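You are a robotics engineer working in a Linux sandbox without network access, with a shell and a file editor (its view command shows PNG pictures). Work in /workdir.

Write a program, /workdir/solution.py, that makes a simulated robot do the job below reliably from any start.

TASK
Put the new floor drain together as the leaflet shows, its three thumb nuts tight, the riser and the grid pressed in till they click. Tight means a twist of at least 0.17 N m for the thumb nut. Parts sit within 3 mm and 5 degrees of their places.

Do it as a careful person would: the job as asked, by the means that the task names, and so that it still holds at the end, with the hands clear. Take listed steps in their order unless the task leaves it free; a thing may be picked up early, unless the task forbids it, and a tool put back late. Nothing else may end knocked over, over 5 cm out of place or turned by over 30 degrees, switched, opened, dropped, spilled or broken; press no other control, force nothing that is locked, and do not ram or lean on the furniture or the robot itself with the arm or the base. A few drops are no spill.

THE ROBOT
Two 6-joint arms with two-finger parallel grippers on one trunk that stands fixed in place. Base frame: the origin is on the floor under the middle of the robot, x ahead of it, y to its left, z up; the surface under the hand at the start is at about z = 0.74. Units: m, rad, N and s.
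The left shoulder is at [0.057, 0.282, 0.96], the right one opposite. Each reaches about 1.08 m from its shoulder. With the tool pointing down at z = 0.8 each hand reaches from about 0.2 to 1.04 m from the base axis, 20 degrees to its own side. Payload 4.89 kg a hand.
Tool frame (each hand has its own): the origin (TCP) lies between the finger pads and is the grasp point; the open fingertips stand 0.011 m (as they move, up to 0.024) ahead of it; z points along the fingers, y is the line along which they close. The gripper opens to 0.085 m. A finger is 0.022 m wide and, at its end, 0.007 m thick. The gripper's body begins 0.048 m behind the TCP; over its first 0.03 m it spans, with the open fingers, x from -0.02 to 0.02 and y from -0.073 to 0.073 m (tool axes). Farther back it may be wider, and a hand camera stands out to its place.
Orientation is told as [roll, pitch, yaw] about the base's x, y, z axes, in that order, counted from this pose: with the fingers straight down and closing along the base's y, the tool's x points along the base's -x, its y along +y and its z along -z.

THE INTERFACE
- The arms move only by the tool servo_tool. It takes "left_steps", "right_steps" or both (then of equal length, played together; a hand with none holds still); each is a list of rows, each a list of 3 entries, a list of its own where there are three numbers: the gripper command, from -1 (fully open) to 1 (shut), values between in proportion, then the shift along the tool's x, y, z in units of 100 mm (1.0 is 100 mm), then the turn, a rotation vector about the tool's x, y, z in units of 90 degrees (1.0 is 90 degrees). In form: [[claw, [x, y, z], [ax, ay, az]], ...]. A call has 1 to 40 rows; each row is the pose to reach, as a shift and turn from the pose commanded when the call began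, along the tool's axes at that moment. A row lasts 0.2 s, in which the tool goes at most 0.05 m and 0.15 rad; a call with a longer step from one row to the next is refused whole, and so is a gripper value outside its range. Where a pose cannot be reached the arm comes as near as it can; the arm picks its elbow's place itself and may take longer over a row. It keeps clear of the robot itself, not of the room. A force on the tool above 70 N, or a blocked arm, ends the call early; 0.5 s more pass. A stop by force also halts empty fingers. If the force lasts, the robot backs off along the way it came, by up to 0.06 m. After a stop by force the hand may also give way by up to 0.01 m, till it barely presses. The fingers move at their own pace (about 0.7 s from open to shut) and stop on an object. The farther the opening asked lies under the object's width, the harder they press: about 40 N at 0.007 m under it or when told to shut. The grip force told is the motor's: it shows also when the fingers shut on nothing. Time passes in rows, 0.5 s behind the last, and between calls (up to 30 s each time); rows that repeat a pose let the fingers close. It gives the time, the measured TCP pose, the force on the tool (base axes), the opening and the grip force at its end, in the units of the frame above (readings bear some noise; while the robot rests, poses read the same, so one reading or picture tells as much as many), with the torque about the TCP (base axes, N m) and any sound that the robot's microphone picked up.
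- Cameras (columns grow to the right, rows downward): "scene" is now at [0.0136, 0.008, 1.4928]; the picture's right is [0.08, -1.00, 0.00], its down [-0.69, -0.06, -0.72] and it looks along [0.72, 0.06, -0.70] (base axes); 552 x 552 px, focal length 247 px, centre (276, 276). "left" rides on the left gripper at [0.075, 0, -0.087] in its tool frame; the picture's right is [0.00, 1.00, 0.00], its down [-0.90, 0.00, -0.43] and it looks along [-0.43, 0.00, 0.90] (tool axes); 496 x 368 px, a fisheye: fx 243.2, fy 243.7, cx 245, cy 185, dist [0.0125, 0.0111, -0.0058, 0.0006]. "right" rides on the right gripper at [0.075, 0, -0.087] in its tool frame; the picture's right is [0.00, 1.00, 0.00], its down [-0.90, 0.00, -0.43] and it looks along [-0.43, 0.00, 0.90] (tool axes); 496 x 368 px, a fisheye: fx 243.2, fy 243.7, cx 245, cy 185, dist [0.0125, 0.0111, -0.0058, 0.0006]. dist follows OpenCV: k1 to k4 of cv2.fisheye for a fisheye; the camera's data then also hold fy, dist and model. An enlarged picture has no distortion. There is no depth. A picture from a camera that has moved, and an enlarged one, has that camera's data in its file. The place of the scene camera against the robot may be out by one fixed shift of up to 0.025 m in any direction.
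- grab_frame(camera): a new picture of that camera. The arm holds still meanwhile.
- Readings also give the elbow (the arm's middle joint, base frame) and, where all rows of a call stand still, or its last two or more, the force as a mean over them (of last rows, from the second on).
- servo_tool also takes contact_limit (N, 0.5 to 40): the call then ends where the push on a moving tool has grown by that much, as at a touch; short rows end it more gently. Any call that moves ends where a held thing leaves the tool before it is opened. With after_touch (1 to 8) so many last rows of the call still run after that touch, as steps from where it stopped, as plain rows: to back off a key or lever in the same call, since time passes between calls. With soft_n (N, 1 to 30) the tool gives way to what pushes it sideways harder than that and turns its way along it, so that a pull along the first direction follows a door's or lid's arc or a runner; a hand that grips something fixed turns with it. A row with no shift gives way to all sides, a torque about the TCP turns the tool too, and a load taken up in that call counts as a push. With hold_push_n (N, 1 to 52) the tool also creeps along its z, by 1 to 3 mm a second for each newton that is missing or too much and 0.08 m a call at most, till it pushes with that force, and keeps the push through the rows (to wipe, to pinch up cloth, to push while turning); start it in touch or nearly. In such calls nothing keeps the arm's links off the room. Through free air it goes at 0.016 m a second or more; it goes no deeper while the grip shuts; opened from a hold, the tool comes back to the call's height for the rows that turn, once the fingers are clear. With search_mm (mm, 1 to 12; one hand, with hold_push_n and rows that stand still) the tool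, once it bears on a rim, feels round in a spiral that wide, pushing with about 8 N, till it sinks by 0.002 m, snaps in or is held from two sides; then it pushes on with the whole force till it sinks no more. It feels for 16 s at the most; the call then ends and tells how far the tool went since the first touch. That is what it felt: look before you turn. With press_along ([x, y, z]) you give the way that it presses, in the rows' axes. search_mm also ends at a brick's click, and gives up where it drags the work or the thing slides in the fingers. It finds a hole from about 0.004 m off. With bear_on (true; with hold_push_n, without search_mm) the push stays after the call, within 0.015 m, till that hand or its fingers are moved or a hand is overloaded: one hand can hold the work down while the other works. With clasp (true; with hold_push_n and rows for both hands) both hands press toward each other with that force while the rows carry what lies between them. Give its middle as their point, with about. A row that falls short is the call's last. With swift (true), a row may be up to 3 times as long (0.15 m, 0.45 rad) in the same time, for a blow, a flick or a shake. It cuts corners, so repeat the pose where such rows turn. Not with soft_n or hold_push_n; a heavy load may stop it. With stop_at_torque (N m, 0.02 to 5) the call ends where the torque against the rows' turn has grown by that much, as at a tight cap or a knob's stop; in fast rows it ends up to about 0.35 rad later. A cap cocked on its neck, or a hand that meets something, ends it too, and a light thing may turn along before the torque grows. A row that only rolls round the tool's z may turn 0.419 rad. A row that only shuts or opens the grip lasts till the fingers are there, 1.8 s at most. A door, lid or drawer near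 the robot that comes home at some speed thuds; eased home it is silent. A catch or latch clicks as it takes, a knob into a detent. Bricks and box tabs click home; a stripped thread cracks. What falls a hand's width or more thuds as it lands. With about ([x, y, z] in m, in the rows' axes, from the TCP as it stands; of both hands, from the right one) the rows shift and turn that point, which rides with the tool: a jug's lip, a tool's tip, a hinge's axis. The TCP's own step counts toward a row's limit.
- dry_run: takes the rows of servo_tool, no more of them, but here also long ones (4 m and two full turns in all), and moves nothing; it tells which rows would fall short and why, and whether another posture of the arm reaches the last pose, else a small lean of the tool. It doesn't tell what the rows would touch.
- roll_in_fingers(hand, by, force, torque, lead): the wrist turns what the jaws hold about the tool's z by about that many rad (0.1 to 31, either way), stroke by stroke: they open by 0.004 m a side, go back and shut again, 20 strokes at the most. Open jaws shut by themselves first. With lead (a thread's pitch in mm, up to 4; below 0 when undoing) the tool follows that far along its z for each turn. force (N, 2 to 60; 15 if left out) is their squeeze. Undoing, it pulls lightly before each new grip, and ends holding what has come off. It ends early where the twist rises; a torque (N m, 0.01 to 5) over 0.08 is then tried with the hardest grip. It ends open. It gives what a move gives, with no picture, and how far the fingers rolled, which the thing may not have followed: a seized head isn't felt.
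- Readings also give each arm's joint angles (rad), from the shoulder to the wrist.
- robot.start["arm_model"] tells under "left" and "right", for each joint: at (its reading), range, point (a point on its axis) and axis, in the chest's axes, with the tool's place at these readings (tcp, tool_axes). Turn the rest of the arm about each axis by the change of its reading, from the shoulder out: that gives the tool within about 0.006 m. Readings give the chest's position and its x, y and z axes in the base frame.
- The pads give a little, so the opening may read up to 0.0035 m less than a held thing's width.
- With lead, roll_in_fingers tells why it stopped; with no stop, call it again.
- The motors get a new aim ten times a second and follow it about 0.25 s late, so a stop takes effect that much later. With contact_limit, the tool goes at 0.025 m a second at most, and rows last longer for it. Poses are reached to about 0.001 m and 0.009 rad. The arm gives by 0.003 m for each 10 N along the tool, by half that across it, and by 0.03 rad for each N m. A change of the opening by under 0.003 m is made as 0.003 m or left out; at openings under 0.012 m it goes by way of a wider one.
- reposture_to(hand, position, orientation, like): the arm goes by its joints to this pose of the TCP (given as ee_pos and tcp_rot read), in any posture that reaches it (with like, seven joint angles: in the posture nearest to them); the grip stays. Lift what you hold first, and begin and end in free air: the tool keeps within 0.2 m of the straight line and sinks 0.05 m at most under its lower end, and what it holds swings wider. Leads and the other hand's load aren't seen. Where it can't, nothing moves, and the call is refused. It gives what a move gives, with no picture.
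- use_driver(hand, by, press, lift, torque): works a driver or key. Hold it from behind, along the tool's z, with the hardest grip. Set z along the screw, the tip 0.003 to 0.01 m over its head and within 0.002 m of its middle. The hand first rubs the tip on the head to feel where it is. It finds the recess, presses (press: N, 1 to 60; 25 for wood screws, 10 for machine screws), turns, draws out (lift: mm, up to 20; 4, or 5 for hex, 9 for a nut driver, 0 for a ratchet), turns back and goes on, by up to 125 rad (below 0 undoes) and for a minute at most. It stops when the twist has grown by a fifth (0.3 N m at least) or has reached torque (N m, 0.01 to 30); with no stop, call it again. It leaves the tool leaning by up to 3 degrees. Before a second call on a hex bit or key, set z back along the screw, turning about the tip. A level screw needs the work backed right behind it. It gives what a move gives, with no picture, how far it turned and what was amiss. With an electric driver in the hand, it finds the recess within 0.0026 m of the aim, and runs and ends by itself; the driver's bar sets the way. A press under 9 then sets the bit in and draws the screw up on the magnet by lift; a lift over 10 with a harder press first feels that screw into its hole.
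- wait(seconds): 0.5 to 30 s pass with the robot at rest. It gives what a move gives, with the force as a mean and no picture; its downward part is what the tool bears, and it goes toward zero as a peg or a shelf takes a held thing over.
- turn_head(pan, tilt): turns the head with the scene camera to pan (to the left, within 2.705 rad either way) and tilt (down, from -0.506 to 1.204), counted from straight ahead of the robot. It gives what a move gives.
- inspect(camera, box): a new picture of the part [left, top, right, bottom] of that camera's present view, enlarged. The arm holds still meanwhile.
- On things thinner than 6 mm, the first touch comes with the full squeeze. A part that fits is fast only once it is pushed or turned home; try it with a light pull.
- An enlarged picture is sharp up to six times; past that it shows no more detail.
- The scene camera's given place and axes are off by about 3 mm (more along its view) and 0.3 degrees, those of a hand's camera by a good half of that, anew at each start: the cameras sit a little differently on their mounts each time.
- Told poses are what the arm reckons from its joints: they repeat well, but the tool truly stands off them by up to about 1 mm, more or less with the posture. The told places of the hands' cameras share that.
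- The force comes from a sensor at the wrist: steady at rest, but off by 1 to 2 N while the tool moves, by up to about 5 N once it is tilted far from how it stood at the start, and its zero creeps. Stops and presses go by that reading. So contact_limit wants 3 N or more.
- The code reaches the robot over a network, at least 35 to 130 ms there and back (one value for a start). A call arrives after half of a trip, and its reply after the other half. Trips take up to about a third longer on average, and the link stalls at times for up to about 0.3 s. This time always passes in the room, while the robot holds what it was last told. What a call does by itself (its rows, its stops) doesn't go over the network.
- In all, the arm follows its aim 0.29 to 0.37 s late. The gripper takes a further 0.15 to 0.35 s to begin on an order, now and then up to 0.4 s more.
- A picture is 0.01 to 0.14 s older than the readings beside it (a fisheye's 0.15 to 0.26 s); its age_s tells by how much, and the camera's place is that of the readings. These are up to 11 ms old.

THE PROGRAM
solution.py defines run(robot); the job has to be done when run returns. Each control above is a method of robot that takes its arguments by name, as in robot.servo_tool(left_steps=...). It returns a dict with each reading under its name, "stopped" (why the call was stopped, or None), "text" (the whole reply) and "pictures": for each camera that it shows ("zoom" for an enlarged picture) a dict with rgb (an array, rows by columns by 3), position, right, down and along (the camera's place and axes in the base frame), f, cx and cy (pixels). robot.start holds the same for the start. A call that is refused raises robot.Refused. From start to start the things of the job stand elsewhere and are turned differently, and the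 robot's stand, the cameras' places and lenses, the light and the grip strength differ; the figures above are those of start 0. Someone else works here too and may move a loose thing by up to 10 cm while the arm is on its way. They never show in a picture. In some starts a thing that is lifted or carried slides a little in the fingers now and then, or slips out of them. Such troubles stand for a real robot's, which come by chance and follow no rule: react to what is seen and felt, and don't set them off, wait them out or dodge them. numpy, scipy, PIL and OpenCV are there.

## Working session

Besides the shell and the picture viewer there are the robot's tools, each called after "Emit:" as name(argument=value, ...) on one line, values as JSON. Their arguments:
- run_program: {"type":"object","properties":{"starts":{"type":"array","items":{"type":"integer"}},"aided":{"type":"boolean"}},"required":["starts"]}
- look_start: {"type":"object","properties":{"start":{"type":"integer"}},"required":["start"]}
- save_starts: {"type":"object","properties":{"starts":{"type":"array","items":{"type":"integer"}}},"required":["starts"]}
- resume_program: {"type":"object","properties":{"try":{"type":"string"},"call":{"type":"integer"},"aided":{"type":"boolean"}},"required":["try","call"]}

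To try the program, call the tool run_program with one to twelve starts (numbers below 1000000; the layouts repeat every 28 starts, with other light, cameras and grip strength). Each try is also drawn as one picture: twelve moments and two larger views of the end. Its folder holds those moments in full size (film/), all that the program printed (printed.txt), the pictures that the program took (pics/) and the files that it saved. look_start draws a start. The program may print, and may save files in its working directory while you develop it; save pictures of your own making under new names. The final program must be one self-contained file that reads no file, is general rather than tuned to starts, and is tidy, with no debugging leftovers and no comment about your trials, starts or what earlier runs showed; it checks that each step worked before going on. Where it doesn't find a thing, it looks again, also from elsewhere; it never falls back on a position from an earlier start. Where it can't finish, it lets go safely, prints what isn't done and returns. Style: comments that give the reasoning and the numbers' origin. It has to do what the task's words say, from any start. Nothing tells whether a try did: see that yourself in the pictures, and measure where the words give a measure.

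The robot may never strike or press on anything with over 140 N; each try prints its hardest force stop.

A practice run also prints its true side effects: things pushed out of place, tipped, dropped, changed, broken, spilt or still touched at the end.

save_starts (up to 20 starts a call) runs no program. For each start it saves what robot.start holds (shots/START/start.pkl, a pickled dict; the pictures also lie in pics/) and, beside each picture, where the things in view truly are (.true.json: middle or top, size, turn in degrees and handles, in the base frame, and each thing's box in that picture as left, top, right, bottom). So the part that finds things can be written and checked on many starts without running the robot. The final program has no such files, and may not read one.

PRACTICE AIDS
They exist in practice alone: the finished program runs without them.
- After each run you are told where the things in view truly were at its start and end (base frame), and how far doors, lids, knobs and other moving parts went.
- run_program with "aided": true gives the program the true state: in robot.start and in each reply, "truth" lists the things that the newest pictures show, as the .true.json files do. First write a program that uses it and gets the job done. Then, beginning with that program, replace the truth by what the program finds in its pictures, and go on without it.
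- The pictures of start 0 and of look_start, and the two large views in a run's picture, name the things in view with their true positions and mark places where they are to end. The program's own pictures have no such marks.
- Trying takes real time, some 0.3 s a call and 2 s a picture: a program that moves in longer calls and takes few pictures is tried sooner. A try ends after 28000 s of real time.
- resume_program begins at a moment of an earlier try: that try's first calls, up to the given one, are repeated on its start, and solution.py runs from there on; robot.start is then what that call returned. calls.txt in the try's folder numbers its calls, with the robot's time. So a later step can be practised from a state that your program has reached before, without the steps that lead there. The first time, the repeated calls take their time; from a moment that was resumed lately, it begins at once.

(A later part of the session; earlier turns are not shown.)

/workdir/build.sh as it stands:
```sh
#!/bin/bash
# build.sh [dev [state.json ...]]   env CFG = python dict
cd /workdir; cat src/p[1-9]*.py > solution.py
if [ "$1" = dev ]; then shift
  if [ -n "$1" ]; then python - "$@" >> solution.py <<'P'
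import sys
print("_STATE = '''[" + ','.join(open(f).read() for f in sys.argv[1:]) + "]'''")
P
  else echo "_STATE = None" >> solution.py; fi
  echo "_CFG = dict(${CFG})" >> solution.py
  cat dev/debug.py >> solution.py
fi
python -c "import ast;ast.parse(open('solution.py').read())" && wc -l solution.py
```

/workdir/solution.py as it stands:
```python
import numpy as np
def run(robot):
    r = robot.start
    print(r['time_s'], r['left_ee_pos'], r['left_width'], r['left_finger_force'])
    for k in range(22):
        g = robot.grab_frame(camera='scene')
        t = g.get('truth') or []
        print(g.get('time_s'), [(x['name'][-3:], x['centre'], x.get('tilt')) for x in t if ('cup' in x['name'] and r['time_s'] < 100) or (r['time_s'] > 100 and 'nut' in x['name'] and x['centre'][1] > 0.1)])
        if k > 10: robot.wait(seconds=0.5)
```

Emit:
resume_program(try="042_start156", call=39, aided=true)

```text
start 156: the program ran to its end; ended at 98 s after 33 calls; force stops 0; side effects: drain cup on the floor; picture: runs/044_start156/film.png
truly, at the start (base frame, m): drain pot middle [0.769, 0.04, 0.777], turned -90.0 degrees; trap cup middle [0.64, 0.198, 0.762], turned 123.0 degrees; flange seal middle [0.901, -0.191, 0.754], turned -80.0 degrees; clamp ring middle [0.727, 0.344, 0.756], turned -83.0 degrees; hair sieve middle [0.946, 0.014, 0.754], turned 89.0 degrees; thumb nut middle [0.634, 0.087, 0.748], turned 167.0 degrees; thumb nut middle [0.8, 0.172, 0.748], turned -35.0 degrees; thumb nut middle [0.919, -0.082, 0.748], turned 55.0 degrees; drain riser middle [0.712, -0.266, 0.782], turned -4.0 degrees; drain grid middle [0.852, -0.384, 0.748], turned 156.0 degrees; ring rest middle [0.727, 0.344, 0.746], turned -83.0 degrees
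truly, at the end (base frame, m): drain pot middle [0.769, 0.039, 0.777], turned -89.0 degrees; trap cup middle [0.053, 0.913, 0.028], turned -93.0 degrees; flange seal middle [0.901, -0.191, 0.754], turned -80.0 degrees; clamp ring middle [0.727, 0.344, 0.756], turned -83.0 degrees; hair sieve middle [0.946, 0.014, 0.754], turned 89.0 degrees; thumb nut middle [0.634, 0.087, 0.748], turned 167.0 degrees; thumb nut middle [0.8, 0.172, 0.748], turned -35.0 degrees; drain riser middle [0.712, -0.266, 0.782], turned -4.0 degrees; drain grid middle [0.852, -0.384, 0.748], turned 156.0 degrees; ring rest middle [0.727, 0.344, 0.746], turned -83.0 degrees; drain leaflet middle [1.139, 0.08, 0.873], turned -86.0 degrees; seal rest middle [0.901, -0.191, 0.746], turned -80.0 degrees
85.2 [0.7468, 0.1582, 0.9495] 0.0408 1.6
None [('cup', [0.65, 0.151, 0.774], 112)]
None [('cup', [0.633, 0.161, 0.774], 88)]
None [('cup', [0.617, 0.161, 0.771], 85)]
None [('cup', [0.604, 0.155, 0.77], 89)]
None [('cup', [0.592, 0.152, 0.769], 87)]
None [('cup', [0.577, 0.146, 0.768], 89)]
None [('cup', [0.565, 0.143, 0.768], 88)]
None [('cup', [0.55, 0.143, 0.761], 81)]
None [('cup', [0.531, 0.144, 0.726], 73)]
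None [('cup', [0.512, 0.144, 0.656], 71)]
None [('cup', [0.494, 0.145, 0.55], 75)]
None [('cup', [0.476, 0.145, 0.408], 84)]
None [('cup', [0.205, 0.332, 0.028], 89)]
None [('cup', [0.123, 0.653, 0.028], 90)]
None [('cup', [0.053, 0.915, 0.028], 90)]
None [('cup', [0.053, 0.913, 0.028], 90)]
None [('cup', [0.053, 0.913, 0.028], 90)]
None [('cup', [0.053, 0.913, 0.028], 90)]
None [('cup', [0.053, 0.913, 0.028], 90)]
None [('cup', [0.053, 0.913, 0.028], 90)]
None [('cup', [0.053, 0.913, 0.028], 90)]
None [('cup', [0.053, 0.913, 0.028], 90)]
```

```bash
cd /workdir && ./build.sh && wc -l solution.py && awk 'length>120' solution.py | wc -l && ls && ls runs | tail -5
```

```text
1810 solution.py
1810 solution.py
0
build.sh
dev
lg
pics
runs
shots
show.py
sm
solution.py
src
src_bak1
src_bak2
src_bak3
src_bak4
src_old
start0
042_start169
042_start170
042_start171
043_start143
044_start156
```

```bash
cd /workdir && cat src/p1_head.py src/p5_job.py
```

```text
"""Puts the floor drain together in the leaflet's order.

Trap cup, seal, clamp ring, three thumb nuts, riser, sieve and grid go onto the loose pot one by one.
Every part is a body of revolution, so a few tubes describe it; fitting their outline to the pictures
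of the hand cameras gives its pose to within a millimetre. Each part is measured on the table, again
in the fingers together with the drain, is lowered by touch, and is then checked on its seat.
Whatever goes wrong raises a Mishap: the hands let go, look afresh, and take the step up again.

Units are m, rad, N and s. Poses are in the robot's base frame unless said otherwise.
"""
from collections import namedtuple
from contextlib import suppress
from dataclasses import dataclass, field, replace
from functools import partial
from itertools import cycle, groupby, product
from operator import itemgetter

import cv2
import numpy as np
from scipy.ndimage import gaussian_filter1d, grey_closing
from scipy.spatial.transform import Rotation

UP = np.array([0.0, 0.0, 1.0])
TABLE = 0.74  # the height of the work surface, as given with the task


# ---------------------------------------------------------------- Geometry

def turn(vector):
    """The rotation matrix of a rotation vector."""
    return Rotation.from_rotvec(vector).as_matrix()


def heading(angle):
    """Level unit vectors at these angles from the x axis."""
    return np.stack([np.cos(angle), np.sin(angle), np.zeros_like(angle, float)], -1)


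def around(count):
    """So many angles, evenly round the circle."""
    return np.arange(count) * 2 * np.pi / count


def unit(vectors):
    return vectors / np.linalg.norm(vectors, axis=-1, keepdims=True)


def apart(a, b):
    """The distance between places, seen from above."""
    return np.linalg.norm(a[..., :2] - b[..., :2], axis=-1)


def wrap(angle, period=2 * np.pi):
    return (angle + period / 2) % period - period / 2


def best_of(options, cost):
    """The option that costs least, or None if each costs infinitely much."""
    costs = [cost(option) for option in options]
    return options[int(np.argmin(costs))] if costs and np.isfinite(min(costs)) else None


class Pose:
    """A place p with axes R (as columns)."""

    def __init__(self, p, R=np.eye(3)):
        self.p, self.R = np.array(p, float), R
        self.x, self.y, self.z = R.T

    def __mul__(self, other):
        return Pose(self.outward(other.p), self.R @ other.R)

    def __add__(self, shift):
        return Pose(self.p + shift, self.R)

    def inverse(self):
        return Pose(-self.p @ self.R, self.R.T)

    def outward(self, points):
        return points @ self.R.T + self.p

    def inward(self, points):
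        return (points - self.p) @ self.R

    def spun(self, angle):
        """The same, turned about its own z."""
        return Pose(self.p, self.R @ turn(angle * UP))

    @property
    def yaw(self):
        return np.arctan2(self.x[1], self.x[0])

    @property
    def tilt(self):
        """The angle between z and straight up: 0 for a part that stands upright."""
        return np.arccos(np.clip(self.z[2], -1, 1))

    @property
    def slant(self):
        """The angle between z and straight down: 0 for a hand whose fingers point down."""
        return np.pi - self.tilt

    @property
    def lean(self):
        """The level rotation vector that takes straight down to z."""
        axis = np.cross(-UP, self.z)
        return axis * self.slant / max(np.linalg.norm(axis), 1e-9)


# ---------------------------------------------------------------- The parts

# A way to hold a part: the pads close on a wall or body of this width, at this radius from the axis
# and this height; the fingertips sink so far past that, but not below the floor; the hand may lean
# about its closing line by so much. Canted by a right angle, it comes from the side and takes the faces.
Grip = namedtuple('Grip', 'radius width height sink floor lean cant', defaults=[0])


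@dataclass(frozen=True)
class Part:
    """A body of revolution. Its pose is that of the middle of its foot, z being up when it is fitted."""
    name: str
    tubes: tuple          # its shape: (inner radius, outer radius, low, high) each
    face: tuple = None    # what it shows from above: inner radius, outer radius, height
    tint: tuple = None    # log(red / green) and log(blue / green), the table counting as white
    shade: float = None   # for grey parts, log brightness against the table's
    grips: tuple = ()     # the first is the one it is fitted with
    seat: float = 0.0     # the height of its foot above the table when fitted
    entry: float = 0.0    # how far above that it can first meet the drain
    slack: float = 0.0    # how far above that it may come to rest and still be in place
    lean: float = 0.0     # the hand's lean that the drain has room for
    turns: int = 36       # in how many ways round it fits
    tilts: tuple = (0,)   # those in which it lies still on a level surface

    @property
    def radius(self):
        return max(tube[1] for tube in self.tubes)

    @property
    def height(self):
        return max(tube[3] for tube in self.tubes)

    def middle(self, pose):
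        return pose.p + self.height / 2 * pose.z

    def rims(self, pose):
        """Points on the outer edges of its tubes."""
        return pose.outward(np.vstack([outer * heading(around(48)) + height * UP
                                       for _, outer, low, high in self.tubes for height in (low, high)]))


# Sizes and colours are measured on the parts themselves, in enlarged pictures and with the fingers.
POT = Part('pot', ((0, .050, 0, .004), (.046, .050, 0, .059), (.046, .076, .050, .056)),
           face=(.066, .076, .056), tint=(-.04, .03), shade=-0.6,
           grips=(Grip(.061, .030, .056, .006, .050, 0.4),))
# The pot's mouth leaves the fingers little room, so the cup is held by its top 11 mm.
CUP = Part('trap cup', ((0, .0272, 0, .002), (.0255, .028, .002, .044)),
           face=(0, .028, .025), tint=(-.55, -.03),
           grips=(Grip(0, .056, .040, .007, .002, 1.1), Grip(0, .056, .024, .008, .002, 2.2),
                  Grip(0, .056, .004, .007, .002, np.pi), Grip(.023, .044, .022, .007, -1, 0.6, np.pi / 2)),
           seat=.004, entry=.055, slack=.002, tilts=(0, np.pi / 2))
SEAL = Part('seal', ((.0524, .0595, 0, .0018), (.0505, .0595, .0018, .005)),
            face=(.0505, .0595, .003), tint=(0, 0), shade=-1.2,
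            grips=(Grip(.0547, .0095, .005, .0042, .0007, 0.2), Grip(.0547, .0095, .0025, .006, -1, 1.3)),
            seat=.056, entry=.019, slack=.005)
RING = Part('clamp ring', ((.0487, .076, 0, .002), (.0458, .076, .002, .008)),
            face=(.046, .076, .006), tint=(-.48, .48),
            grips=(Grip(.0603, .030, .008, .0073, .0007, 0.4), Grip(.0603, .030, .004, .007, -1, 1.3)),
            seat=.061, entry=.014, slack=.004, turns=3)
# A nut comes to rest on the stud's top, 6 mm above its seat, till it is turned. Fallen, it may lie on
# the edges of collar and body, at 0.91 rad; the shallow grip is for one that lies close on the ring.
NUT = Part('thumb nut', ((0, .008, 0, .005), (0, .012, .005, .017)),
           face=(0, .012, .014), tint=(.26, -1.2),
           grips=(Grip(0, .024, .011, .006, .001, np.pi), Grip(0, .024, .011, .002, .001, np.pi)),
           seat=.069, entry=.006, slack=.008, tilts=(0, 0.91, np.pi / 2, np.pi))
RISER = Part('riser', ((0, .0175, 0, .042), (0, .0445, .042, .049), (.043, .0445, .049, .052),
                      (.043, .0502, .052, .079), (.047, .0502, .079, .084)),
             face=(.02, .050, .07), tint=(.04, -.1),
             grips=(Grip(.0465, .0085, .080, .016, .058, 0.9), Grip(0, .035, .018, .008, .001, np.pi)),
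             seat=.018, entry=.055, slack=.008)
SIEVE = Part('sieve', ((0, .040, 0, .0012), (.0395, .0413, .0012, .014), (0, .007, 0, .029)),
             face=(0, .0415, .010), tint=(.64, -.82),
             grips=(Grip(0, .014, .022, .012, .010, 1.1), Grip(.036, .014, .007, .005, -1, 0.5, 1.75)),
             seat=.067, entry=.036, slack=.004, lean=.28)
# The leaflet has the grid's bars square to the outlet.
GRID = Part('grid', ((0, .044, 0, .0025), (0, .0468, .0025, .0048), (0, .014, 0, .017)),
            face=(.036, .0465, .004), tint=(.04, -.1),
            grips=(Grip(0, .028, .013, .007, .006, 1.0), Grip(.042, .0048, .0024, .005, -1, 0.3, 2.04)),
            seat=.097, entry=.006, slack=.006, lean=.21, turns=4, tilts=(0, np.pi))
ORDER = (CUP, SEAL, RING, NUT, NUT, NUT, RISER, SIEVE, GRID)

# The pot's x points along its outlet; its three studs stand 60, 180 and 300 degrees from there.
STUDS = np.radians([60, 180, 300])
STUD_CIRCLE = 0.064
STUD = Part('stud', ((0, .003, .056, .075),))
OUTLET = Part('outlet', ((0, .023, .050, .098),))
OUTLET_PLACE = Pose([0, 0, .025], turn(np.array([0, np.pi / 2, 0])))
# On the riser, which has its colour, the grid is told by its holes and measured by its light and shade.
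HOLES = Part('holes', ((.018, .035, 0, .0048),), tint=GRID.tint)
GRID_ON_RISER = replace(GRID, shade=0.35)
REST = Part('rest', ((0, .085, 0, .012),))  # seal and ring lie ready on a wooden stand each
ROD = Part('leaflet', ((0, .02, -.22, .22),))  # as an obstacle, the leaflet is a row of these


def fingertip(opening):
    """How far the fingertips stand ahead of the TCP: they swing on 57 mm links, from 11 mm when open."""
    return min(0.024, 0.011 + np.sqrt(0.05714 ** 2 - (opening / 2 - 0.004925) ** 2) - 0.043045)


# ---------------------------------------------------------------- The job

class Job:
    def __init__(self, robot):
        self.link = Link(robot)
        self.arms = [Arm(self.link, 'left', 1), Arm(self.link, 'right', -1)]
        self.leader = self.arms[0]  # the arm that went over the table last
        self.pot = None
        self.leaflet = None
        self.loose = []
        self.rests = []
        self.room = None            # two corners of a box round all that lay on the table: surely table
        self.surveys = 0
        self.searches = 0           # blind searches since one last led to a part
        self.drags = 0
        self.calibrated = False
        self.outlet_known = False
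        self.wary = False           # whether something may lie otherwise than is known
        self.fitted = []
        self.lifts = [None] * 3     # for each stud, how far its nut stands above the seat
        self.tight = []
        self.clicked = []
        self.first_sight = None     # where the held nut was seen, in the tool's frame, as it was gripped

    # ---- What stands where

    def seat(self, part, stud=0):
        return self.pot * Pose(part.seat * UP + (STUD_CIRCLE * heading(STUDS[stud]) if part is NUT else 0))

    def studs(self):
        """The studs, and the nuts that are on them, with their poses."""
        seats = [self.seat(NUT, stud) for stud in range(3)]
        return ([(STUD, seat + -NUT.seat * UP) for seat in seats]
                + [(NUT, seat + lift * UP) for seat, lift in zip(seats, self.lifts) if lift is not None])

    def drain(self):
        """The parts of the drain so far, with their poses."""
        return [*((part, self.seat(part)) for part in (POT, *self.fitted) if part is not NUT),
                (OUTLET, self.pot * OUTLET_PLACE), *self.studs()]

    def lying(self, but=None):
        """The loose parts that no hand holds, with their poses."""
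        left_out = [but, *(arm.load for arm in self.arms)]
        return [(thing.part, thing.pose) for thing in self.loose if thing not in left_out]

    def rods(self):
        """The leaflet as level rods, 3 cm apart, just behind its front."""
        if self.leaflet is None:
            return []
        return [(ROD, self.leaflet * Pose(point + [0.005, 0, 0], turn(np.array([np.pi / 2, 0, 0]))))
                for point in leaflet_face(0, np.arange(0.02, 0.3, 0.03))]

    def posts(self):
        """All that stands on the table, the leaflet aside."""
        return posts_of([*(self.drain() if self.pot else []), *self.lying(), *self.rests])

    def skyline(self):
        """A height that clears the posts, and after a mishap even a clamp ring that stands on its edge."""
        return np.max(self.posts()[:, 2], initial=TABLE + (0.15 if self.wary else 0.095))

    @property
    def landmark(self):
        """The part that shows best where the drain stands."""
        return RING if RING in self.fitted else POT

    # ---- Moving about

    def other(self, arm):
        return self.arms[arm is self.arms[0]]

    def nearest_arm(self, place):
        return min(self.arms, key=lambda arm: apart(arm.base, place))

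    def above(self, arm, tool, extra=0.0):
        """The pose, raised till hand and load are 1 cm over the skyline."""
        return arm.within_reach(tool + max(self.skyline() + 0.01 + extra - arm.undersides(tool)[:, 2].min(), 0) * UP)

    def travel(self, arm, goal, opening=None, settle=0):
        """Up, then over to the goal or to above it."""
        raised = self.above(arm, arm.tool)
        if raised.p[2] > arm.tool.p[2] + 0.004:
            arm.move(raised)
        if opening is not None:
            arm.aim_fingers(opening)
        arm.move(self.above(arm, goal), settle=settle)

    def carry(self, arm, goal, settle=0):
        """Takes the load to the goal or to above it, low and round things, so that it can't fall far."""
        # The table counts as a wide post, for a load that swings lower on the way than at its ends.
        posts, steps = np.vstack([self.posts(), [0, 0, TABLE + 0.005, 9]]), np.arange(33)
        tools = arm.between(*(tool + (TABLE + 0.02 - arm.undersides(tool)[:, 2].min()) * UP
                              for tool in (arm.tool, goal)), steps / 32)
        discs = np.array([arm.undersides(tool) for tool in tools])
        way = goal.p - arm.tool.p
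        sideways = heading(np.arctan2(way[1], way[0]) + np.pi / 2)

        def plan(corner, detour):
            """The way that bends aside at one step: its cost, its shifts and the rise that each stretch needs."""
            shifts = np.interp(steps, (0, corner, 32), (0, detour, 0))[:, None] * sideways
            path = discs + np.pad(shifts, ((0, 0), (0, 1)))[:, None]
            rises = headroom(path, posts)
            rises[-1] = max(rises[-1], goal.p[2] - tools[-1].p[2])
            lengths = apart(path[1:, -1], path[:-1, -1])
            # It isn't worth coming down for less than 5 cm of the way.
            shortest = 1 + 2 * int(min(0.025 / (lengths.mean() + 1e-6), 31))
            rises = grey_closing(np.maximum(rises[1:], rises[:-1]), shortest)
            # A way 4 cm higher counts double; a nut that fell into the pot could not be got out again.
            risk = 1 + 25 * rises + 30 * (apart(path[1:, -1], self.pot.p) < 0.055) * (arm.load.part is NUT)
            bend = tools[corner] + shifts[corner]
            astray = detour and (self.inside(path[corner, -1]) < 0.02 or arm.stretch(bend) > STRETCH)
            return np.inf if astray else lengths @ risk + 0.1 * abs(detour), shifts, rises, corner * bool(detour)
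< truncated lines 320-756 >
..._of([arm.within_reach(tool + shift) for shift in product(shifts, shifts, (0, 0.05))], cost) or tool

    def line_up(self, arm, stud):
        """Measures load and drain from one place near the seat, so that the camera's errors cancel.

        Returns the tool's pose for fitting, or None if the load has to be taken anew.
        """
        for go in (self.carry, self.travel, self.travel):  # the way is low only while the pot's place is trusted
            tool = self.plan_fit(arm, stud)
            if tool is None:
                return None
            go(arm, self.vantage(arm, self.above(arm, tool)), settle=1)
            arm.load.vantages.append(arm.tool)
            if not self.check_hold(arm):
                return None
            if self.sight_drain(arm):
                return self.plan_fit(arm, stud)
        raise Mishap('the pot is not where it was')

    def lower(self, arm, tool):
        """Lowers the load by touch; returns whether it came to rest on its seat."""
        part = arm.load.part
        self.travel(arm, tool)
        arm.move(tool + (part.entry + 0.006) * UP, settle=3)
        idle = arm.read('wrist_force')[2]
        arm.move(tool + -0.004 * UP, touch=4)  # contact_limit wants 3 N or more
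        return arm.tool.p[2] - tool.p[2] < part.slack and (part is not NUT or self.catch_thread(arm, idle))

    def bring(self, thing, stud=0):
        """Takes the thing to its seat; returns the arm, which still holds it."""
        part, arm = thing.part, None
        for _ in range(6):
            takers = [arm for arm in self.arms if self.can_fit(arm, part, stud)]
            if not takers:
                raise Mishap(f'the seat of the {part.name} is out of reach')
            if not thing.sure:
                self.locate(thing)
            arm = arm or self.pick(thing, takers)
            tool = arm in takers and self.line_up(arm, stud)
            if tool and self.lower(arm, tool):
                return arm
            if not tool or part is NUT:  # other parts are lined up once more as they are held
                self.set_down(arm, takers)
                arm = None
        raise Mishap(f'the {part.name} does not go onto its seat')

    def is_seated(self, thing):
        """Whether a part that was just measured sits on its seat: within the task's 3 mm, and 4 of its 5 degrees."""
        part, pose = thing.part, thing.pose
        if apart(pose.p, self.pot.p) > 0.025 or abs(pose.p[2] - TABLE - part.seat) > 0.003 or pose.tilt > 0.07:
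            return False
        if part is RING:  # it hides the pot, but can lie level at that height only with the studs through it
            return True
        self.over_drain(self.engage(self.leader))  # the pot may have been nudged
        return apart(pose.p, self.pot.p) < 0.003

    def fit_part(self, part):
        """Puts cup, seal, ring, riser or sieve in place, unless it is seen to be there."""
        thing = self.find_loose(part)[0]
        for _ in range(4):
            if self.is_seated(thing):
                self.loose.remove(thing)
                self.fitted.append(part)
                return
            self.bring(thing).release()
            thing.pose, thing.sure = self.seat(part), False
            self.locate(thing)
        raise Mishap(f'the {part.name} does not stay on its seat')

    def press(self, arm, part):
        """Pushes down till the part clicks, which takes up to 30 N."""
        for force in (22, 32, 42):
            if self.link.clicks <= len(self.clicked):
                arm.push_down(force)
        if self.link.clicks <= len(self.clicked):
            raise Mishap(f'the {part.name} does not click in')
        self.clicked.append(part)
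        print(f'The {part.name} has clicked in.')
        self.link.clicks = len(self.clicked)

    def press_riser(self):
        """The open fingers stand just on the riser's rim, one on each side, so the push is straight."""
        arm = self.engage(self.nearest_arm(self.pot.p))
        self.over_drain(arm)
        tool = arm.upright(self.seat(RISER).p + (RISER.height + fingertip(OPEN)) * UP)
        arm.move(tool + 0.012 * UP)
        arm.move(tool + -0.002 * UP, touch=5)
        self.press(arm, RISER)

    def fit_grid(self):
        thing = self.find_loose(GRID)[0]
        arm = self.bring(thing)
        self.press(arm, GRID)
        self.loose.remove(thing)
        self.fitted.append(GRID)
        arm.release()

    def find_loose(self, part):
        things = [thing for thing in self.loose if thing.part is part]
        if not things:
            raise Mishap(f'no loose {part.name} is to be seen')
        return things

    # ---- The thumb nuts (24 mm wide: openings of 18 or 19 mm hold one, 34 or 36 mm pass round it)

    def catch_thread(self, arm, idle):
        """Turns the nut by one stroke; returns whether a light pull then shows that it holds.

        The first strokes stop at 0.06 N m, before the nut can take the loose pot far round with it.
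        """
        arm.roll(arm.twist(arm.tool) + TWIST, 0.018, stop_at_torque=0.06)
        level = arm.tool
        for lift in (0.004, 0.007):
            arm.move(level + lift * UP, settle=3)
            if idle - arm.read('wrist_force')[2] > 1.2:  # tipping the pot takes about 2 N
                arm.move(level)
                return True
        return False

    def count_started(self, thing, stud):
        self.loose.remove(thing)
        self.fitted.append(NUT)
        self.lifts[stud] = 0.004

    def sight_nut(self, arm, stud):
        """Measures a started nut; one that isn't upright on its stud counts as loose again."""
        expected = self.seat(NUT, stud) + self.lifts[stud] * UP
        view = arm.look(NUT, expected)
        pose, quality = fit([view], NUT, expected, LEVEL, 0.005)
        if quality < GOOD_FIT or apart(pose.p, expected.p) > 0.005 or view.bore(pose) < -0.5:
            self.lifts[stud] = None
            self.fitted.remove(NUT)
            self.loose.append(Thing(NUT, expected, False))
            raise Mishap('a nut is not to be seen on its stud')
        return pose

    def start_nut(self):
        """Sets a nut on a free stud and gives it two strokes, which leave it 4 mm above its seat."""
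        def effort(thing, stud):
            """The length of the way; much more where no one hand, upright, reaches both its ends."""
            ends = np.array([thing.pose.p, self.seat(NUT, stud).p])
            return apart(*ends) + 10 * min(np.maximum(apart(arm.base, ends), 0.89).sum() for arm in self.arms)

        free = [stud for stud in range(3) if self.lifts[stud] is None]
        thing, stud = min(product(self.find_loose(NUT), free), key=lambda pair: effort(*pair))
        if thing.pose.p[2] > TABLE + RING.seat and thing.pose.tilt < 0.15:
            self.over_drain(self.engage(self.leader))
            if apart(thing.pose.p, self.seat(NUT, stud).p) < 0.007:  # beside the stud it would be 11 mm off
                return self.count_started(thing, stud)
        arm = self.bring(thing, stud)
        arm.load = None
        self.count_started(thing, stud)
        arm.roll(arm.twist(arm.tool) - TWIST, 0.034)
        arm.roll(2 * TWIST, 0.019, stop_at_torque=0.06)
        arm.set_fingers(0.034)
        self.over_drain(arm)  # the light pot may have swung round the stud
        self.sight_nut(arm, stud)

    def plan_steady(self, helper, worker, tool):
        """A pose in which the helper's fingertips bear on the ring, clear of the worker's turning hand."""
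        swept = np.vstack([worker.balls(pose, 0.034) for pose in (tool.spun(angle) for angle in around(16))]
                          + [worker.balls(pose, OPEN)
                             for pose in worker.between(worker.home, tool + 0.04 * UP, np.linspace(0, 1, 12))])
        tubes = tubes_of([*self.studs(), *self.lying(), *self.rods()])

        def cost(option):
            balls = helper.balls(option, 0.02)
            gap = np.min(np.linalg.norm(balls[:, None, :3] - swept[:, :3], axis=2) - balls[:, 3:] - swept[:, 3])
            return burden(helper, option, 0.02, tubes) + 0.05 / min(gap, 0.05) if gap > 0.005 else np.inf

        options = []
        for angle, swing, lean in product(around(24), np.linspace(-0.9, 0.9, 7), (0.6, 0.75)):
            # Pressed near its inner edge, over the pot's wall, the drain doesn't tip.
            contact = self.pot.outward(0.056 * heading(angle) + (RING.seat + RING.height) * UP)
            outward = self.pot.yaw + angle + swing
            axes = hand_axes(outward + np.pi, lean * heading(outward + np.pi / 2))
            options.append(Pose(contact - axes @ [0.011, 0, 0.024], axes))
        return best_of(options, cost)

    def tighten(self, stud):
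        """One hand holds the light pot down, which would else spin, while the other tightens the nut."""
        def on_nut(arm, nut):
            return arm.upright(nut.p + (0.006 + fingertip(NUT.grips[0].width)) * UP)

        def nut():
            return self.seat(NUT, stud) + self.lifts[stud] * UP

        planned = self.pot
        for worker in sorted(self.arms, key=lambda arm: arm.side * (self.pot.p[1] - nut().p[1])):
            helper = self.other(worker)
            steady = self.can_fit(worker, NUT, stud) and self.plan_steady(helper, worker, on_nut(worker, nut()))
            if steady:
                break
        else:
            raise Mishap('the pot cannot be steadied')
        expected = nut()
        self.over_drain(self.engage(helper))
        if apart(nut().p, expected.p) > 0.008 or not self.outlet_known:
            return  # the pot stands otherwise than the plan had it, so the step is planned anew
        steady = self.pot * planned.inverse() * steady
        self.travel(helper, steady, 0.02)
        helper.move(steady + 0.008 * UP)
        helper.move(steady + -0.004 * UP, touch=4)
        if abs(helper.tool.p[2] - steady.p[2]) > 0.005:
            raise Mishap('the fingers did not come to bear on the ring')
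        helper.push_down(12, bear_on=True)  # friction under the fingers and the pot then holds against 0.3 N m
        self.leader = worker
        self.travel(worker, on_nut(worker, nut()) + 0.04 * UP, 0.05, settle=1)
        pose = self.sight_nut(worker, stud)
        worker.aim_fingers(0.036)
        worker.move(on_nut(worker, pose), touch=5)
        self.lifts[stud] = 0.002
        torque = self.turn_tight(worker)
        worker.set_fingers(0.036)
        if torque < 0.22:  # the 0.17 asked for, and a margin for the sensor
            raise Mishap('a nut does not come tight')
        self.lifts[stud] = 0.0
        self.tight.append(stud)
        print(f'A thumb nut is tight, at {torque:.2f} N m.')
        worker.move(on_nut(worker, pose) + 0.04 * UP)
        for arm in (worker, helper):
            self.park(arm)

    def turn_tight(self, arm):
        """Runs the nut down and tightens it; returns the torque at the end.

        The aim is 0.28 N m: well over the 0.17 asked for, and under the 0.36 at which the fingers slip.
        """
        for _ in range(8):  # a stroke is most of a turn, and at most six turns remain
            arm.roll(arm.twist(arm.tool) - TWIST, 0.034)
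            zero = arm.read('wrist_torque')[2]
            if arm.roll(2 * TWIST, 0, stop_at_torque=0.13)['stopped']:
                break
        if arm.twist(arm.tool) < -0.5:  # too little of the wrist's range is left
            arm.roll(-3, 0.034)
        angle = 0.4
        for _ in range(8):  # the torque grows by about 0.12 N m a radian as the seal is squeezed
            arm.roll(min(angle, arm.twist(arm.tool) + TWIST), 0)
            torque = arm.read('wrist_torque')[2] - zero
            if torque > 0.25:
                break
            angle = np.clip((0.28 - torque) / 0.12, 0.15, 0.6)
        return torque

    # ---- The whole

    def to_do(self):
        """The steps that remain, in their order: what each is called, and how it is done."""
        steps = [(f'fit the {part.name}', partial(self.fit_part, part))
                 for part in (CUP, SEAL, RING) if part not in self.fitted]
        steps += [('start a thumb nut', self.start_nut)] * self.lifts.count(None)
        steps += [('tighten a thumb nut', partial(self.tighten, stud)) for stud in range(3) if stud not in self.tight]
        steps += [('fit the riser', partial(self.fit_part, RISER))] * (RISER not in self.fitted)
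        steps += [('press the riser in', self.press_riser)] * (RISER not in self.clicked)
        steps += [('fit the sieve', partial(self.fit_part, SIEVE))] * (SIEVE not in self.fitted)
        return steps + [('press the grid in', self.fit_grid)] * (GRID not in self.fitted)

    def work(self):
        """Does what remains of the job."""
        self.survey()
        if not self.calibrated:
            self.calibrate()
        for _ in range(40):  # thirteen steps, each of which may have to be planned anew
            if not self.to_do():
                break
            for thing in [thing for thing in self.loose if not thing.sure]:
                self.locate(thing)
            self.wary = False
            if self.outlet_known:
                self.slide_drain()
            _, step = self.to_do()[0]
            (step if self.outlet_known else self.find_outlet)()
        for arm in self.arms:
            self.park(arm)

    def free_hands(self):
        """Puts down what is held and parks both arms, the one that came last first."""
        for arm in (self.leader, self.other(self.leader)):
            if arm.load in self.loose:
                self.set_down(arm, self.arms)
            elif arm.read('finger_force') > 5:
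                arm.load = None
                arm.set_fingers(min(arm.opening + 0.009, OPEN))
            self.park(arm)

    def run(self):
        """Works till the job is done, or till one step has gone wrong ten times."""
        setbacks = []  # how many steps remained at each mishap
        while setbacks.count(len(self.to_do())) < 10:
            try:
                if setbacks:
                    self.free_hands()
                self.work()
                break
            except Mishap as mishap:
                print(f'Looking afresh: {mishap}.')
                setbacks.append(len(self.to_do()))
                self.wary = True
        if self.to_do():
            self.give_up()
        else:
            print('The drain is put together.')

    def give_up(self):
        with suppress(Mishap):
            self.free_hands()
        for arm in self.arms:
            if arm.load:  # there was no way to a free spot, so it is lowered gently onto what is beneath it
                with suppress(Mishap):
                    arm.move(arm.tool + -0.2 * UP, touch=4)
                    arm.release()
                    self.park(arm)
        print('Not done: ' + ', '.join(name for name, _ in self.to_do()) + '.')


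def run(robot):
    Job(robot).run()
```

```bash
cd /workdir && sed -n 118,360p src/p5_job.py
```

```text
            stretch = list(stretch)
            for step in (stretch[0], stretch[-1] + 1):
                tool = arm.within_reach(tools[step] + shifts[step] + rises[stretch].max() * UP)
                if step == 32 or np.linalg.norm(tool.p - arm.tool.p) > 0.003:
                    arm.move(tool, settle=settle * (step == 32))

    def inside(self, place):
        """How far a place lies inside the room; less than zero outside it."""
        return min(*(place[:2] - self.room[0]), *(self.room[1] - place[:2]))

    def before_leaflet(self, place):
        """How far a place lies before the leaflet's foot; infinitely far if it lies beside it."""
        behind, aside, _ = self.leaflet.inward(place) if self.leaflet else (0, 1, 0)
        return -behind if abs(aside) < 0.3 else np.inf

    def park(self, arm):
        if np.linalg.norm(arm.tool.p - arm.home.p) > 0.02:
            self.travel(arm, arm.home, OPEN)

    def engage(self, arm):
        """Gives this arm the table."""
        self.park(self.other(arm))
        self.leader = arm
        return arm

    def hover(self, arm, place, twist=0.0):
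        """Takes the empty hand to where its camera looks down on the place from about 25 cm."""
        tool = arm.upright(np.array([*place[:2], TABLE + 0.17]), twist)
        tool, rods = self.above(arm, tool + 0.02 * tool.x, 0.04), tubes_of(self.rods())
        while clearance(arm.balls(tool, OPEN), rods) < 0.015:
            tool += -0.01 * self.leaflet.x
        self.travel(arm, tool, OPEN, settle=1)

    # ---- Looking

    def spot(self, views, part, middle, reach):
        """The places where the part stands upright in whole views, the best fit first."""
        fits = [fit([view], part, place, ON_TABLE, 0.01) for view in views for place in view.find(part, middle, reach)]
        found = []
        for pose, quality in sorted(fits, key=lambda result: -result[1]):
            printed = self.before_leaflet(pose.p) < 0  # the leaflet has pictures of all the parts
            if quality > GOOD_FIT and not printed and all(apart(pose.p, other.p) > 0.02 for other in found):
                found.append(pose)
        return found

    def survey(self):
        """Finds the drain, and the parts whose places aren't known, from high above; each time from elsewhere."""
        aside = (0.2, 0.14, 0.3)[self.surveys % 3]
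        self.surveys += 1
        views = []
        for arm in self.arms:  # from this height the two fisheyes take in all the table that the arms reach
            self.travel(arm, Pose([0.76, aside * arm.side, 1.18], hand_axes(0)), OPEN, settle=1)
        for arm in self.arms:  # the second picture looks farther ahead, to the leaflet
            views.append(arm.look())
            arm.move(Pose([0.78, aside * arm.side, 1.18], hand_axes(0, np.array([0, -0.22, 0]))), settle=1)
            views.append(arm.look())
        self.leaflet = self.leaflet or find_leaflet(views)
        middle = np.array([0.8, 0, TABLE])
        for pose in self.spot(views, self.landmark, middle + self.landmark.seat * UP, 0.6)[:1]:
            if self.pot is None or apart(pose.p, self.pot.p) > 0.006:  # more than such a view's error
                self.pot = Pose([*pose.p[:2], TABLE], self.pot.R if self.pot else np.eye(3))
                self.outlet_known = False
        if self.pot is None:
            raise Mishap('the pot is not to be seen')
        # Whatever shows within the drain's outline is no loose part.
        block = Part('drain', ((0, 0.05, 0, 0.05), (0, 0.078, 0.05, 0.092 if NUT in self.fitted else 0.06)))
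        for view in views:
            view.screens = [(block, self.pot)]
        for part in dict.fromkeys(ORDER):
            if self.missing(part):
                known = [pose for other, pose in self.lying() if other is part]
                poses = self.spot(views, part, middle + REST.height * UP * (part in (SEAL, RING)), 0.6)
                poses = [pose for pose in poses if all(apart(pose.p, other.p) > 0.02 for other in known)]
                self.loose += [Thing(part, pose, self.room is None) for pose in poses[:self.missing(part)]]
        if self.room is None:
            self.rests = [(REST, Pose([*pose.p[:2], TABLE])) for part, pose in self.lying() if part in (SEAL, RING)]
            places = [pose.p[:2] for _, pose in [*self.lying(), (POT, self.pot)]]
            # The table's near edge may be right before the nearest part; its other edges are farther off.
            self.room = np.array([np.min(places, 0) - [0, 0.08], np.max(places, 0) + 0.08])
        for part in ORDER[len(self.fitted):][:1]:  # the part that is due may have fallen, and lie any way up
            if self.missing(part):
                for view in views:
                    view.screens = [*self.drain(), *self.lying(), *self.rods()]
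                places = search(views, part, self.room + [[-0.06], [0.06]])[:2]
                # In the drain or under its flange, it may not show from afar.
                places[1:1] = [self.seat(part, stud) for stud in range(ORDER.count(part))]
                self.loose.append(Thing(part, places[self.searches % len(places)], False))
                self.searches += 1

    def missing(self, part):
        return ORDER.count(part) - self.fitted.count(part) - sum(thing.part is part for thing in self.loose)

    def locate(self, thing):
        """Measures a thing that may lie any way up, from three sides; once more if it lay off to one side."""
        part = thing.part
        for _ in range(2):
            middle, screens, views = part.middle(thing.pose), [*self.drain(), *self.lying(thing)], []
            arm = self.engage(self.nearest_arm(middle))
            for twist in (1.7, -1.7, 0):
                self.hover(arm, middle, twist * arm.side)
                views.append(arm.look(part, Pose(middle - part.height / 2 * UP), screens, 0.05))
            thing.pose, quality = discern(views, part, thing.pose)
            if quality < 0.25 or apart(part.middle(thing.pose), middle) < 0.03:  # nothing there, or well in view
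                break
        # The sieve casts its colour on the riser's wall, which blurs its edge; a nut on its side glints.
        blurred = part is SIEVE and apart(thing.pose.p, self.pot.p) < 0.01
        if quality < (0.35 if blurred else 0.42 if part is NUT else GOOD_FIT):
            self.loose.remove(thing)
            if quality > 0.1:  # a scrap of it shows
                self.make_room(thing)
            raise Mishap(f'the {part.name} is not where it was last seen')
        thing.pose, thing.sure, self.searches = views[-1].align(part, thing.pose), True, 0

    def sight(self, arm, part, pose, spread, screens):
        """Measures a part that is expected at the pose, or was shifted from there.

        Returns its pose and the enlarged view, or twice None. The enlarged view has a margin of 14 mm;
        the whole view is searched 14 cm round, as someone may move a thing by 10 cm.
        """
        for _ in range(2):
            view = arm.look(part, pose, screens)
            found, quality = fit([view], part, pose, spread, 0.006)
            if quality > GOOD_FIT and apart(found.p, pose.p) < 0.014:
                return found, view
            others = [other for kind, other in screens if kind is part]
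            places = [place for place in self.spot([arm.look(screens=screens)], part, pose.p, 0.14)
                      if all(apart(place.p, other.p) > 0.02 for other in others)]
            if not places:
                break
            pose = Pose(min(places[:1 + 2 * (part is NUT)], key=lambda place: apart(place.p, pose.p)).p, pose.R)
        return None, None

    def sight_drain(self, arm):
        """Measures the drain's place and turn from where the hand is; returns the view, or None if it doesn't show."""
        mark = self.landmark
        screens = [(part, pose) for part, pose in self.drain() if part in (RISER, NUT)] + self.lying()
        pose, view = self.sight(arm, mark, self.seat(mark), LEVEL if self.calibrated else ANY_HEIGHT, screens)
        if pose is None:
            return None
        view.screens = [screen for screen in view.screens if screen[0] is not NUT or screen not in screens]
        # A stud shows 16 mm of its side over the flange, 5 mm over the ring; its top is chamfered by 1 mm.
        lifts, side = list(zip(STUDS, self.lifts)), 0.016 if mark is POT else 0.005
        bare = [(stud, STUD.height - 0.001, STUD.radius, side) for stud, lift in lifts if lift is None]
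        nuts = [(stud, NUT.seat + lift + NUT.height, NUT.radius, 0) for stud, lift in lifts if lift is not None]
        pot = pose + -mark.seat * UP
        moved = apart(pot.p, self.pot.p)
        self.outlet_known &= bool(moved < 0.012)  # the hands' own work shifts it less than that
        turned, strength = view.align_pins(pot, bare + nuts, np.pi / 3 if self.outlet_known else np.pi)
        if bare and nuts:  # the nuts show from afar, but a bare stud tells the turn more finely
            turned = view.align_pins(turned, bare, 0.06)[0]
        clear = strength > 0.6  # three pins in plain sight give 1.5 or more
        self.pot = Pose(pot.p, turn((turned if clear else pot).yaw * UP))
        if not clear and moved > 0.003:
            self.outlet_known = False
        if arm.load and not self.outlet_known and (not clear or arm.load.part in (NUT, GRID)):
            raise Mishap('the pot has moved, and may have turned')
        return view

    def over_drain(self, arm, twist=0.0):
        """Takes the empty hand over the drain and measures it, from up to three sides; returns the view."""
        for swing in (0, 0.7, -0.7):
            self.hover(arm, self.pot.p, twist + swing)
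            view = self.sight_drain(arm)
            if view:
                return view
        raise Mishap('the pot is not where it was')

    def find_outlet(self):
        """The studs give the pot's turn but for a third of the circle; the outlet settles which."""
        def sharpness(pot):
            covering = [(part, pose) for part, pose in self.drain() if part in (POT, RING, RISER)] + self.lying()
            edges = np.concatenate([view.outlet_edges(pot, covering) for view in views])
            return edges.sum() / (len(edges) + 10)  # a handful of points proves little

        arm = self.engage(self.nearest_arm(self.pot.p))
        views = [self.over_drain(arm, -1.8 * arm.side)]
        self.outlet_known = True  # till the pot is seen to move
        views += [self.over_drain(arm, twist * arm.side) for twist in (0, 1.8)]
        self.pot = max((self.pot.spun(angle) for angle in around(3)), key=sharpness)

    def calibrate(self):
        """Finds how far each camera sits off its told place: that error turns with the hand, the pot doesn't."""
        for arm in self.arms:
            self.engage(arm)
            turns, places = [], []
            for twist in (1.8, 0, -1.8):
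                view = self.over_drain(arm, twist * arm.side)
                turns.append(arm.tool.R)
                places.append(fit([view], POT, self.pot, ANY_HEIGHT, 0.002)[0].p - TABLE * UP)
            system = np.vstack([np.hstack([-R, np.eye(3)[:, :2]]) for R in turns])
            solution = np.linalg.lstsq(system, np.concatenate(places), rcond=None)[0]
            if np.abs(system @ solution - np.concatenate(places)).max() > 0.0015:  # told poses are good to 1 mm
                raise Mishap('the pot moved while it was measured')
            arm.offset = arm.offset + solution[:3]
            self.pot = Pose([*solution[3:], TABLE], self.pot.R)
        self.calibrated = True

    # ---- Picking up and putting down

    def plan_grip(self, thing, takers, obstacles):
        """The arm, the grip, the tool's pose and the fingers' opening for taking the thing.

        Best is a hold with which one of the takers can fit it at once; next, one in which it can be
        stood upright on the table to be taken again. Shunned are what has failed before, brushing a rest
        and a shallow grip. The weights only set that order, on the scale of burden.
        """
        part, tubes = thing.part, tubes_of(obstacles)
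        own, rests = tubes_of([(part, thing.pose)]), [tubes_of([rest]) for rest in self.rests]
        # The shallow grip that fits seal or ring would pinch off one that lies aslant and can give way.
        grips = part.grips[1:] if part in (SEAL, RING) and thing.pose.tilt > 0.25 else part.grips

        def cost(option):
            arm, grip, tool, opening, lean = option
            total = burden(arm, tool, opening, tubes, 2.6 * (part is NUT))  # a nut needs the wrist wound back
            if total == np.inf:
                return total
            balls = arm.balls(tool, opening)
            swept = np.vstack([balls - [*(back * tool.z), 0] for back in (0, 0.015, 0.03)])
            if (clearance(swept, own) < 0.0005 or clearance(swept, tubes) < 0
                    or arm.stretch(tool + -0.03 * tool.z) > STRETCH):
                return np.inf
            direct = arm in takers and grip is part.grips[0] and lean <= part.lean
            stands = np.min(thing.pose.inward(balls[16:-3, :3])[:, 2] - balls[16:-3, 3]) > 0.002 and lean < MOST_SLANT
            likeness = sum(np.exp(-np.sum((tool.p - miss.p) ** 2) / 0.03 ** 2 - np.sum((tool.R - miss.R) ** 2))
                           for miss in thing.misses)
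            return (total + 2 * apart(arm.base, tool.p) + 4 * min(lean, 1.6) ** 2 + 8 * max(lean - 1.6, 0)
                    + 5 * (not direct) + 4 * (not stands) + 8 * likeness
                    + 6 * sum(clearance(balls, rest) < 0.003 for rest in rests) - 300 * min(grip.sink, 0.006))

        for play in (0.016, 0.008):  # how much wider than the thing the fingers open; less in a tight place
            best = best_of([(arm, grip, tool, grip.width + play, lean) for grip in grips
                            for tool, lean in ways_to_hold(part, thing.pose, grip) for arm in self.arms], cost)
            if best:
                return best[:4]
        thing.sure = False
        self.make_room(thing)
        raise Mishap(f'there is no way to take hold of the {part.name}')

    def pick(self, thing, takers):
        """Takes the thing and returns the arm that holds it."""
        part = thing.part
        for _ in range(4):
            others = [*self.drain(), *self.lying(thing)]
```

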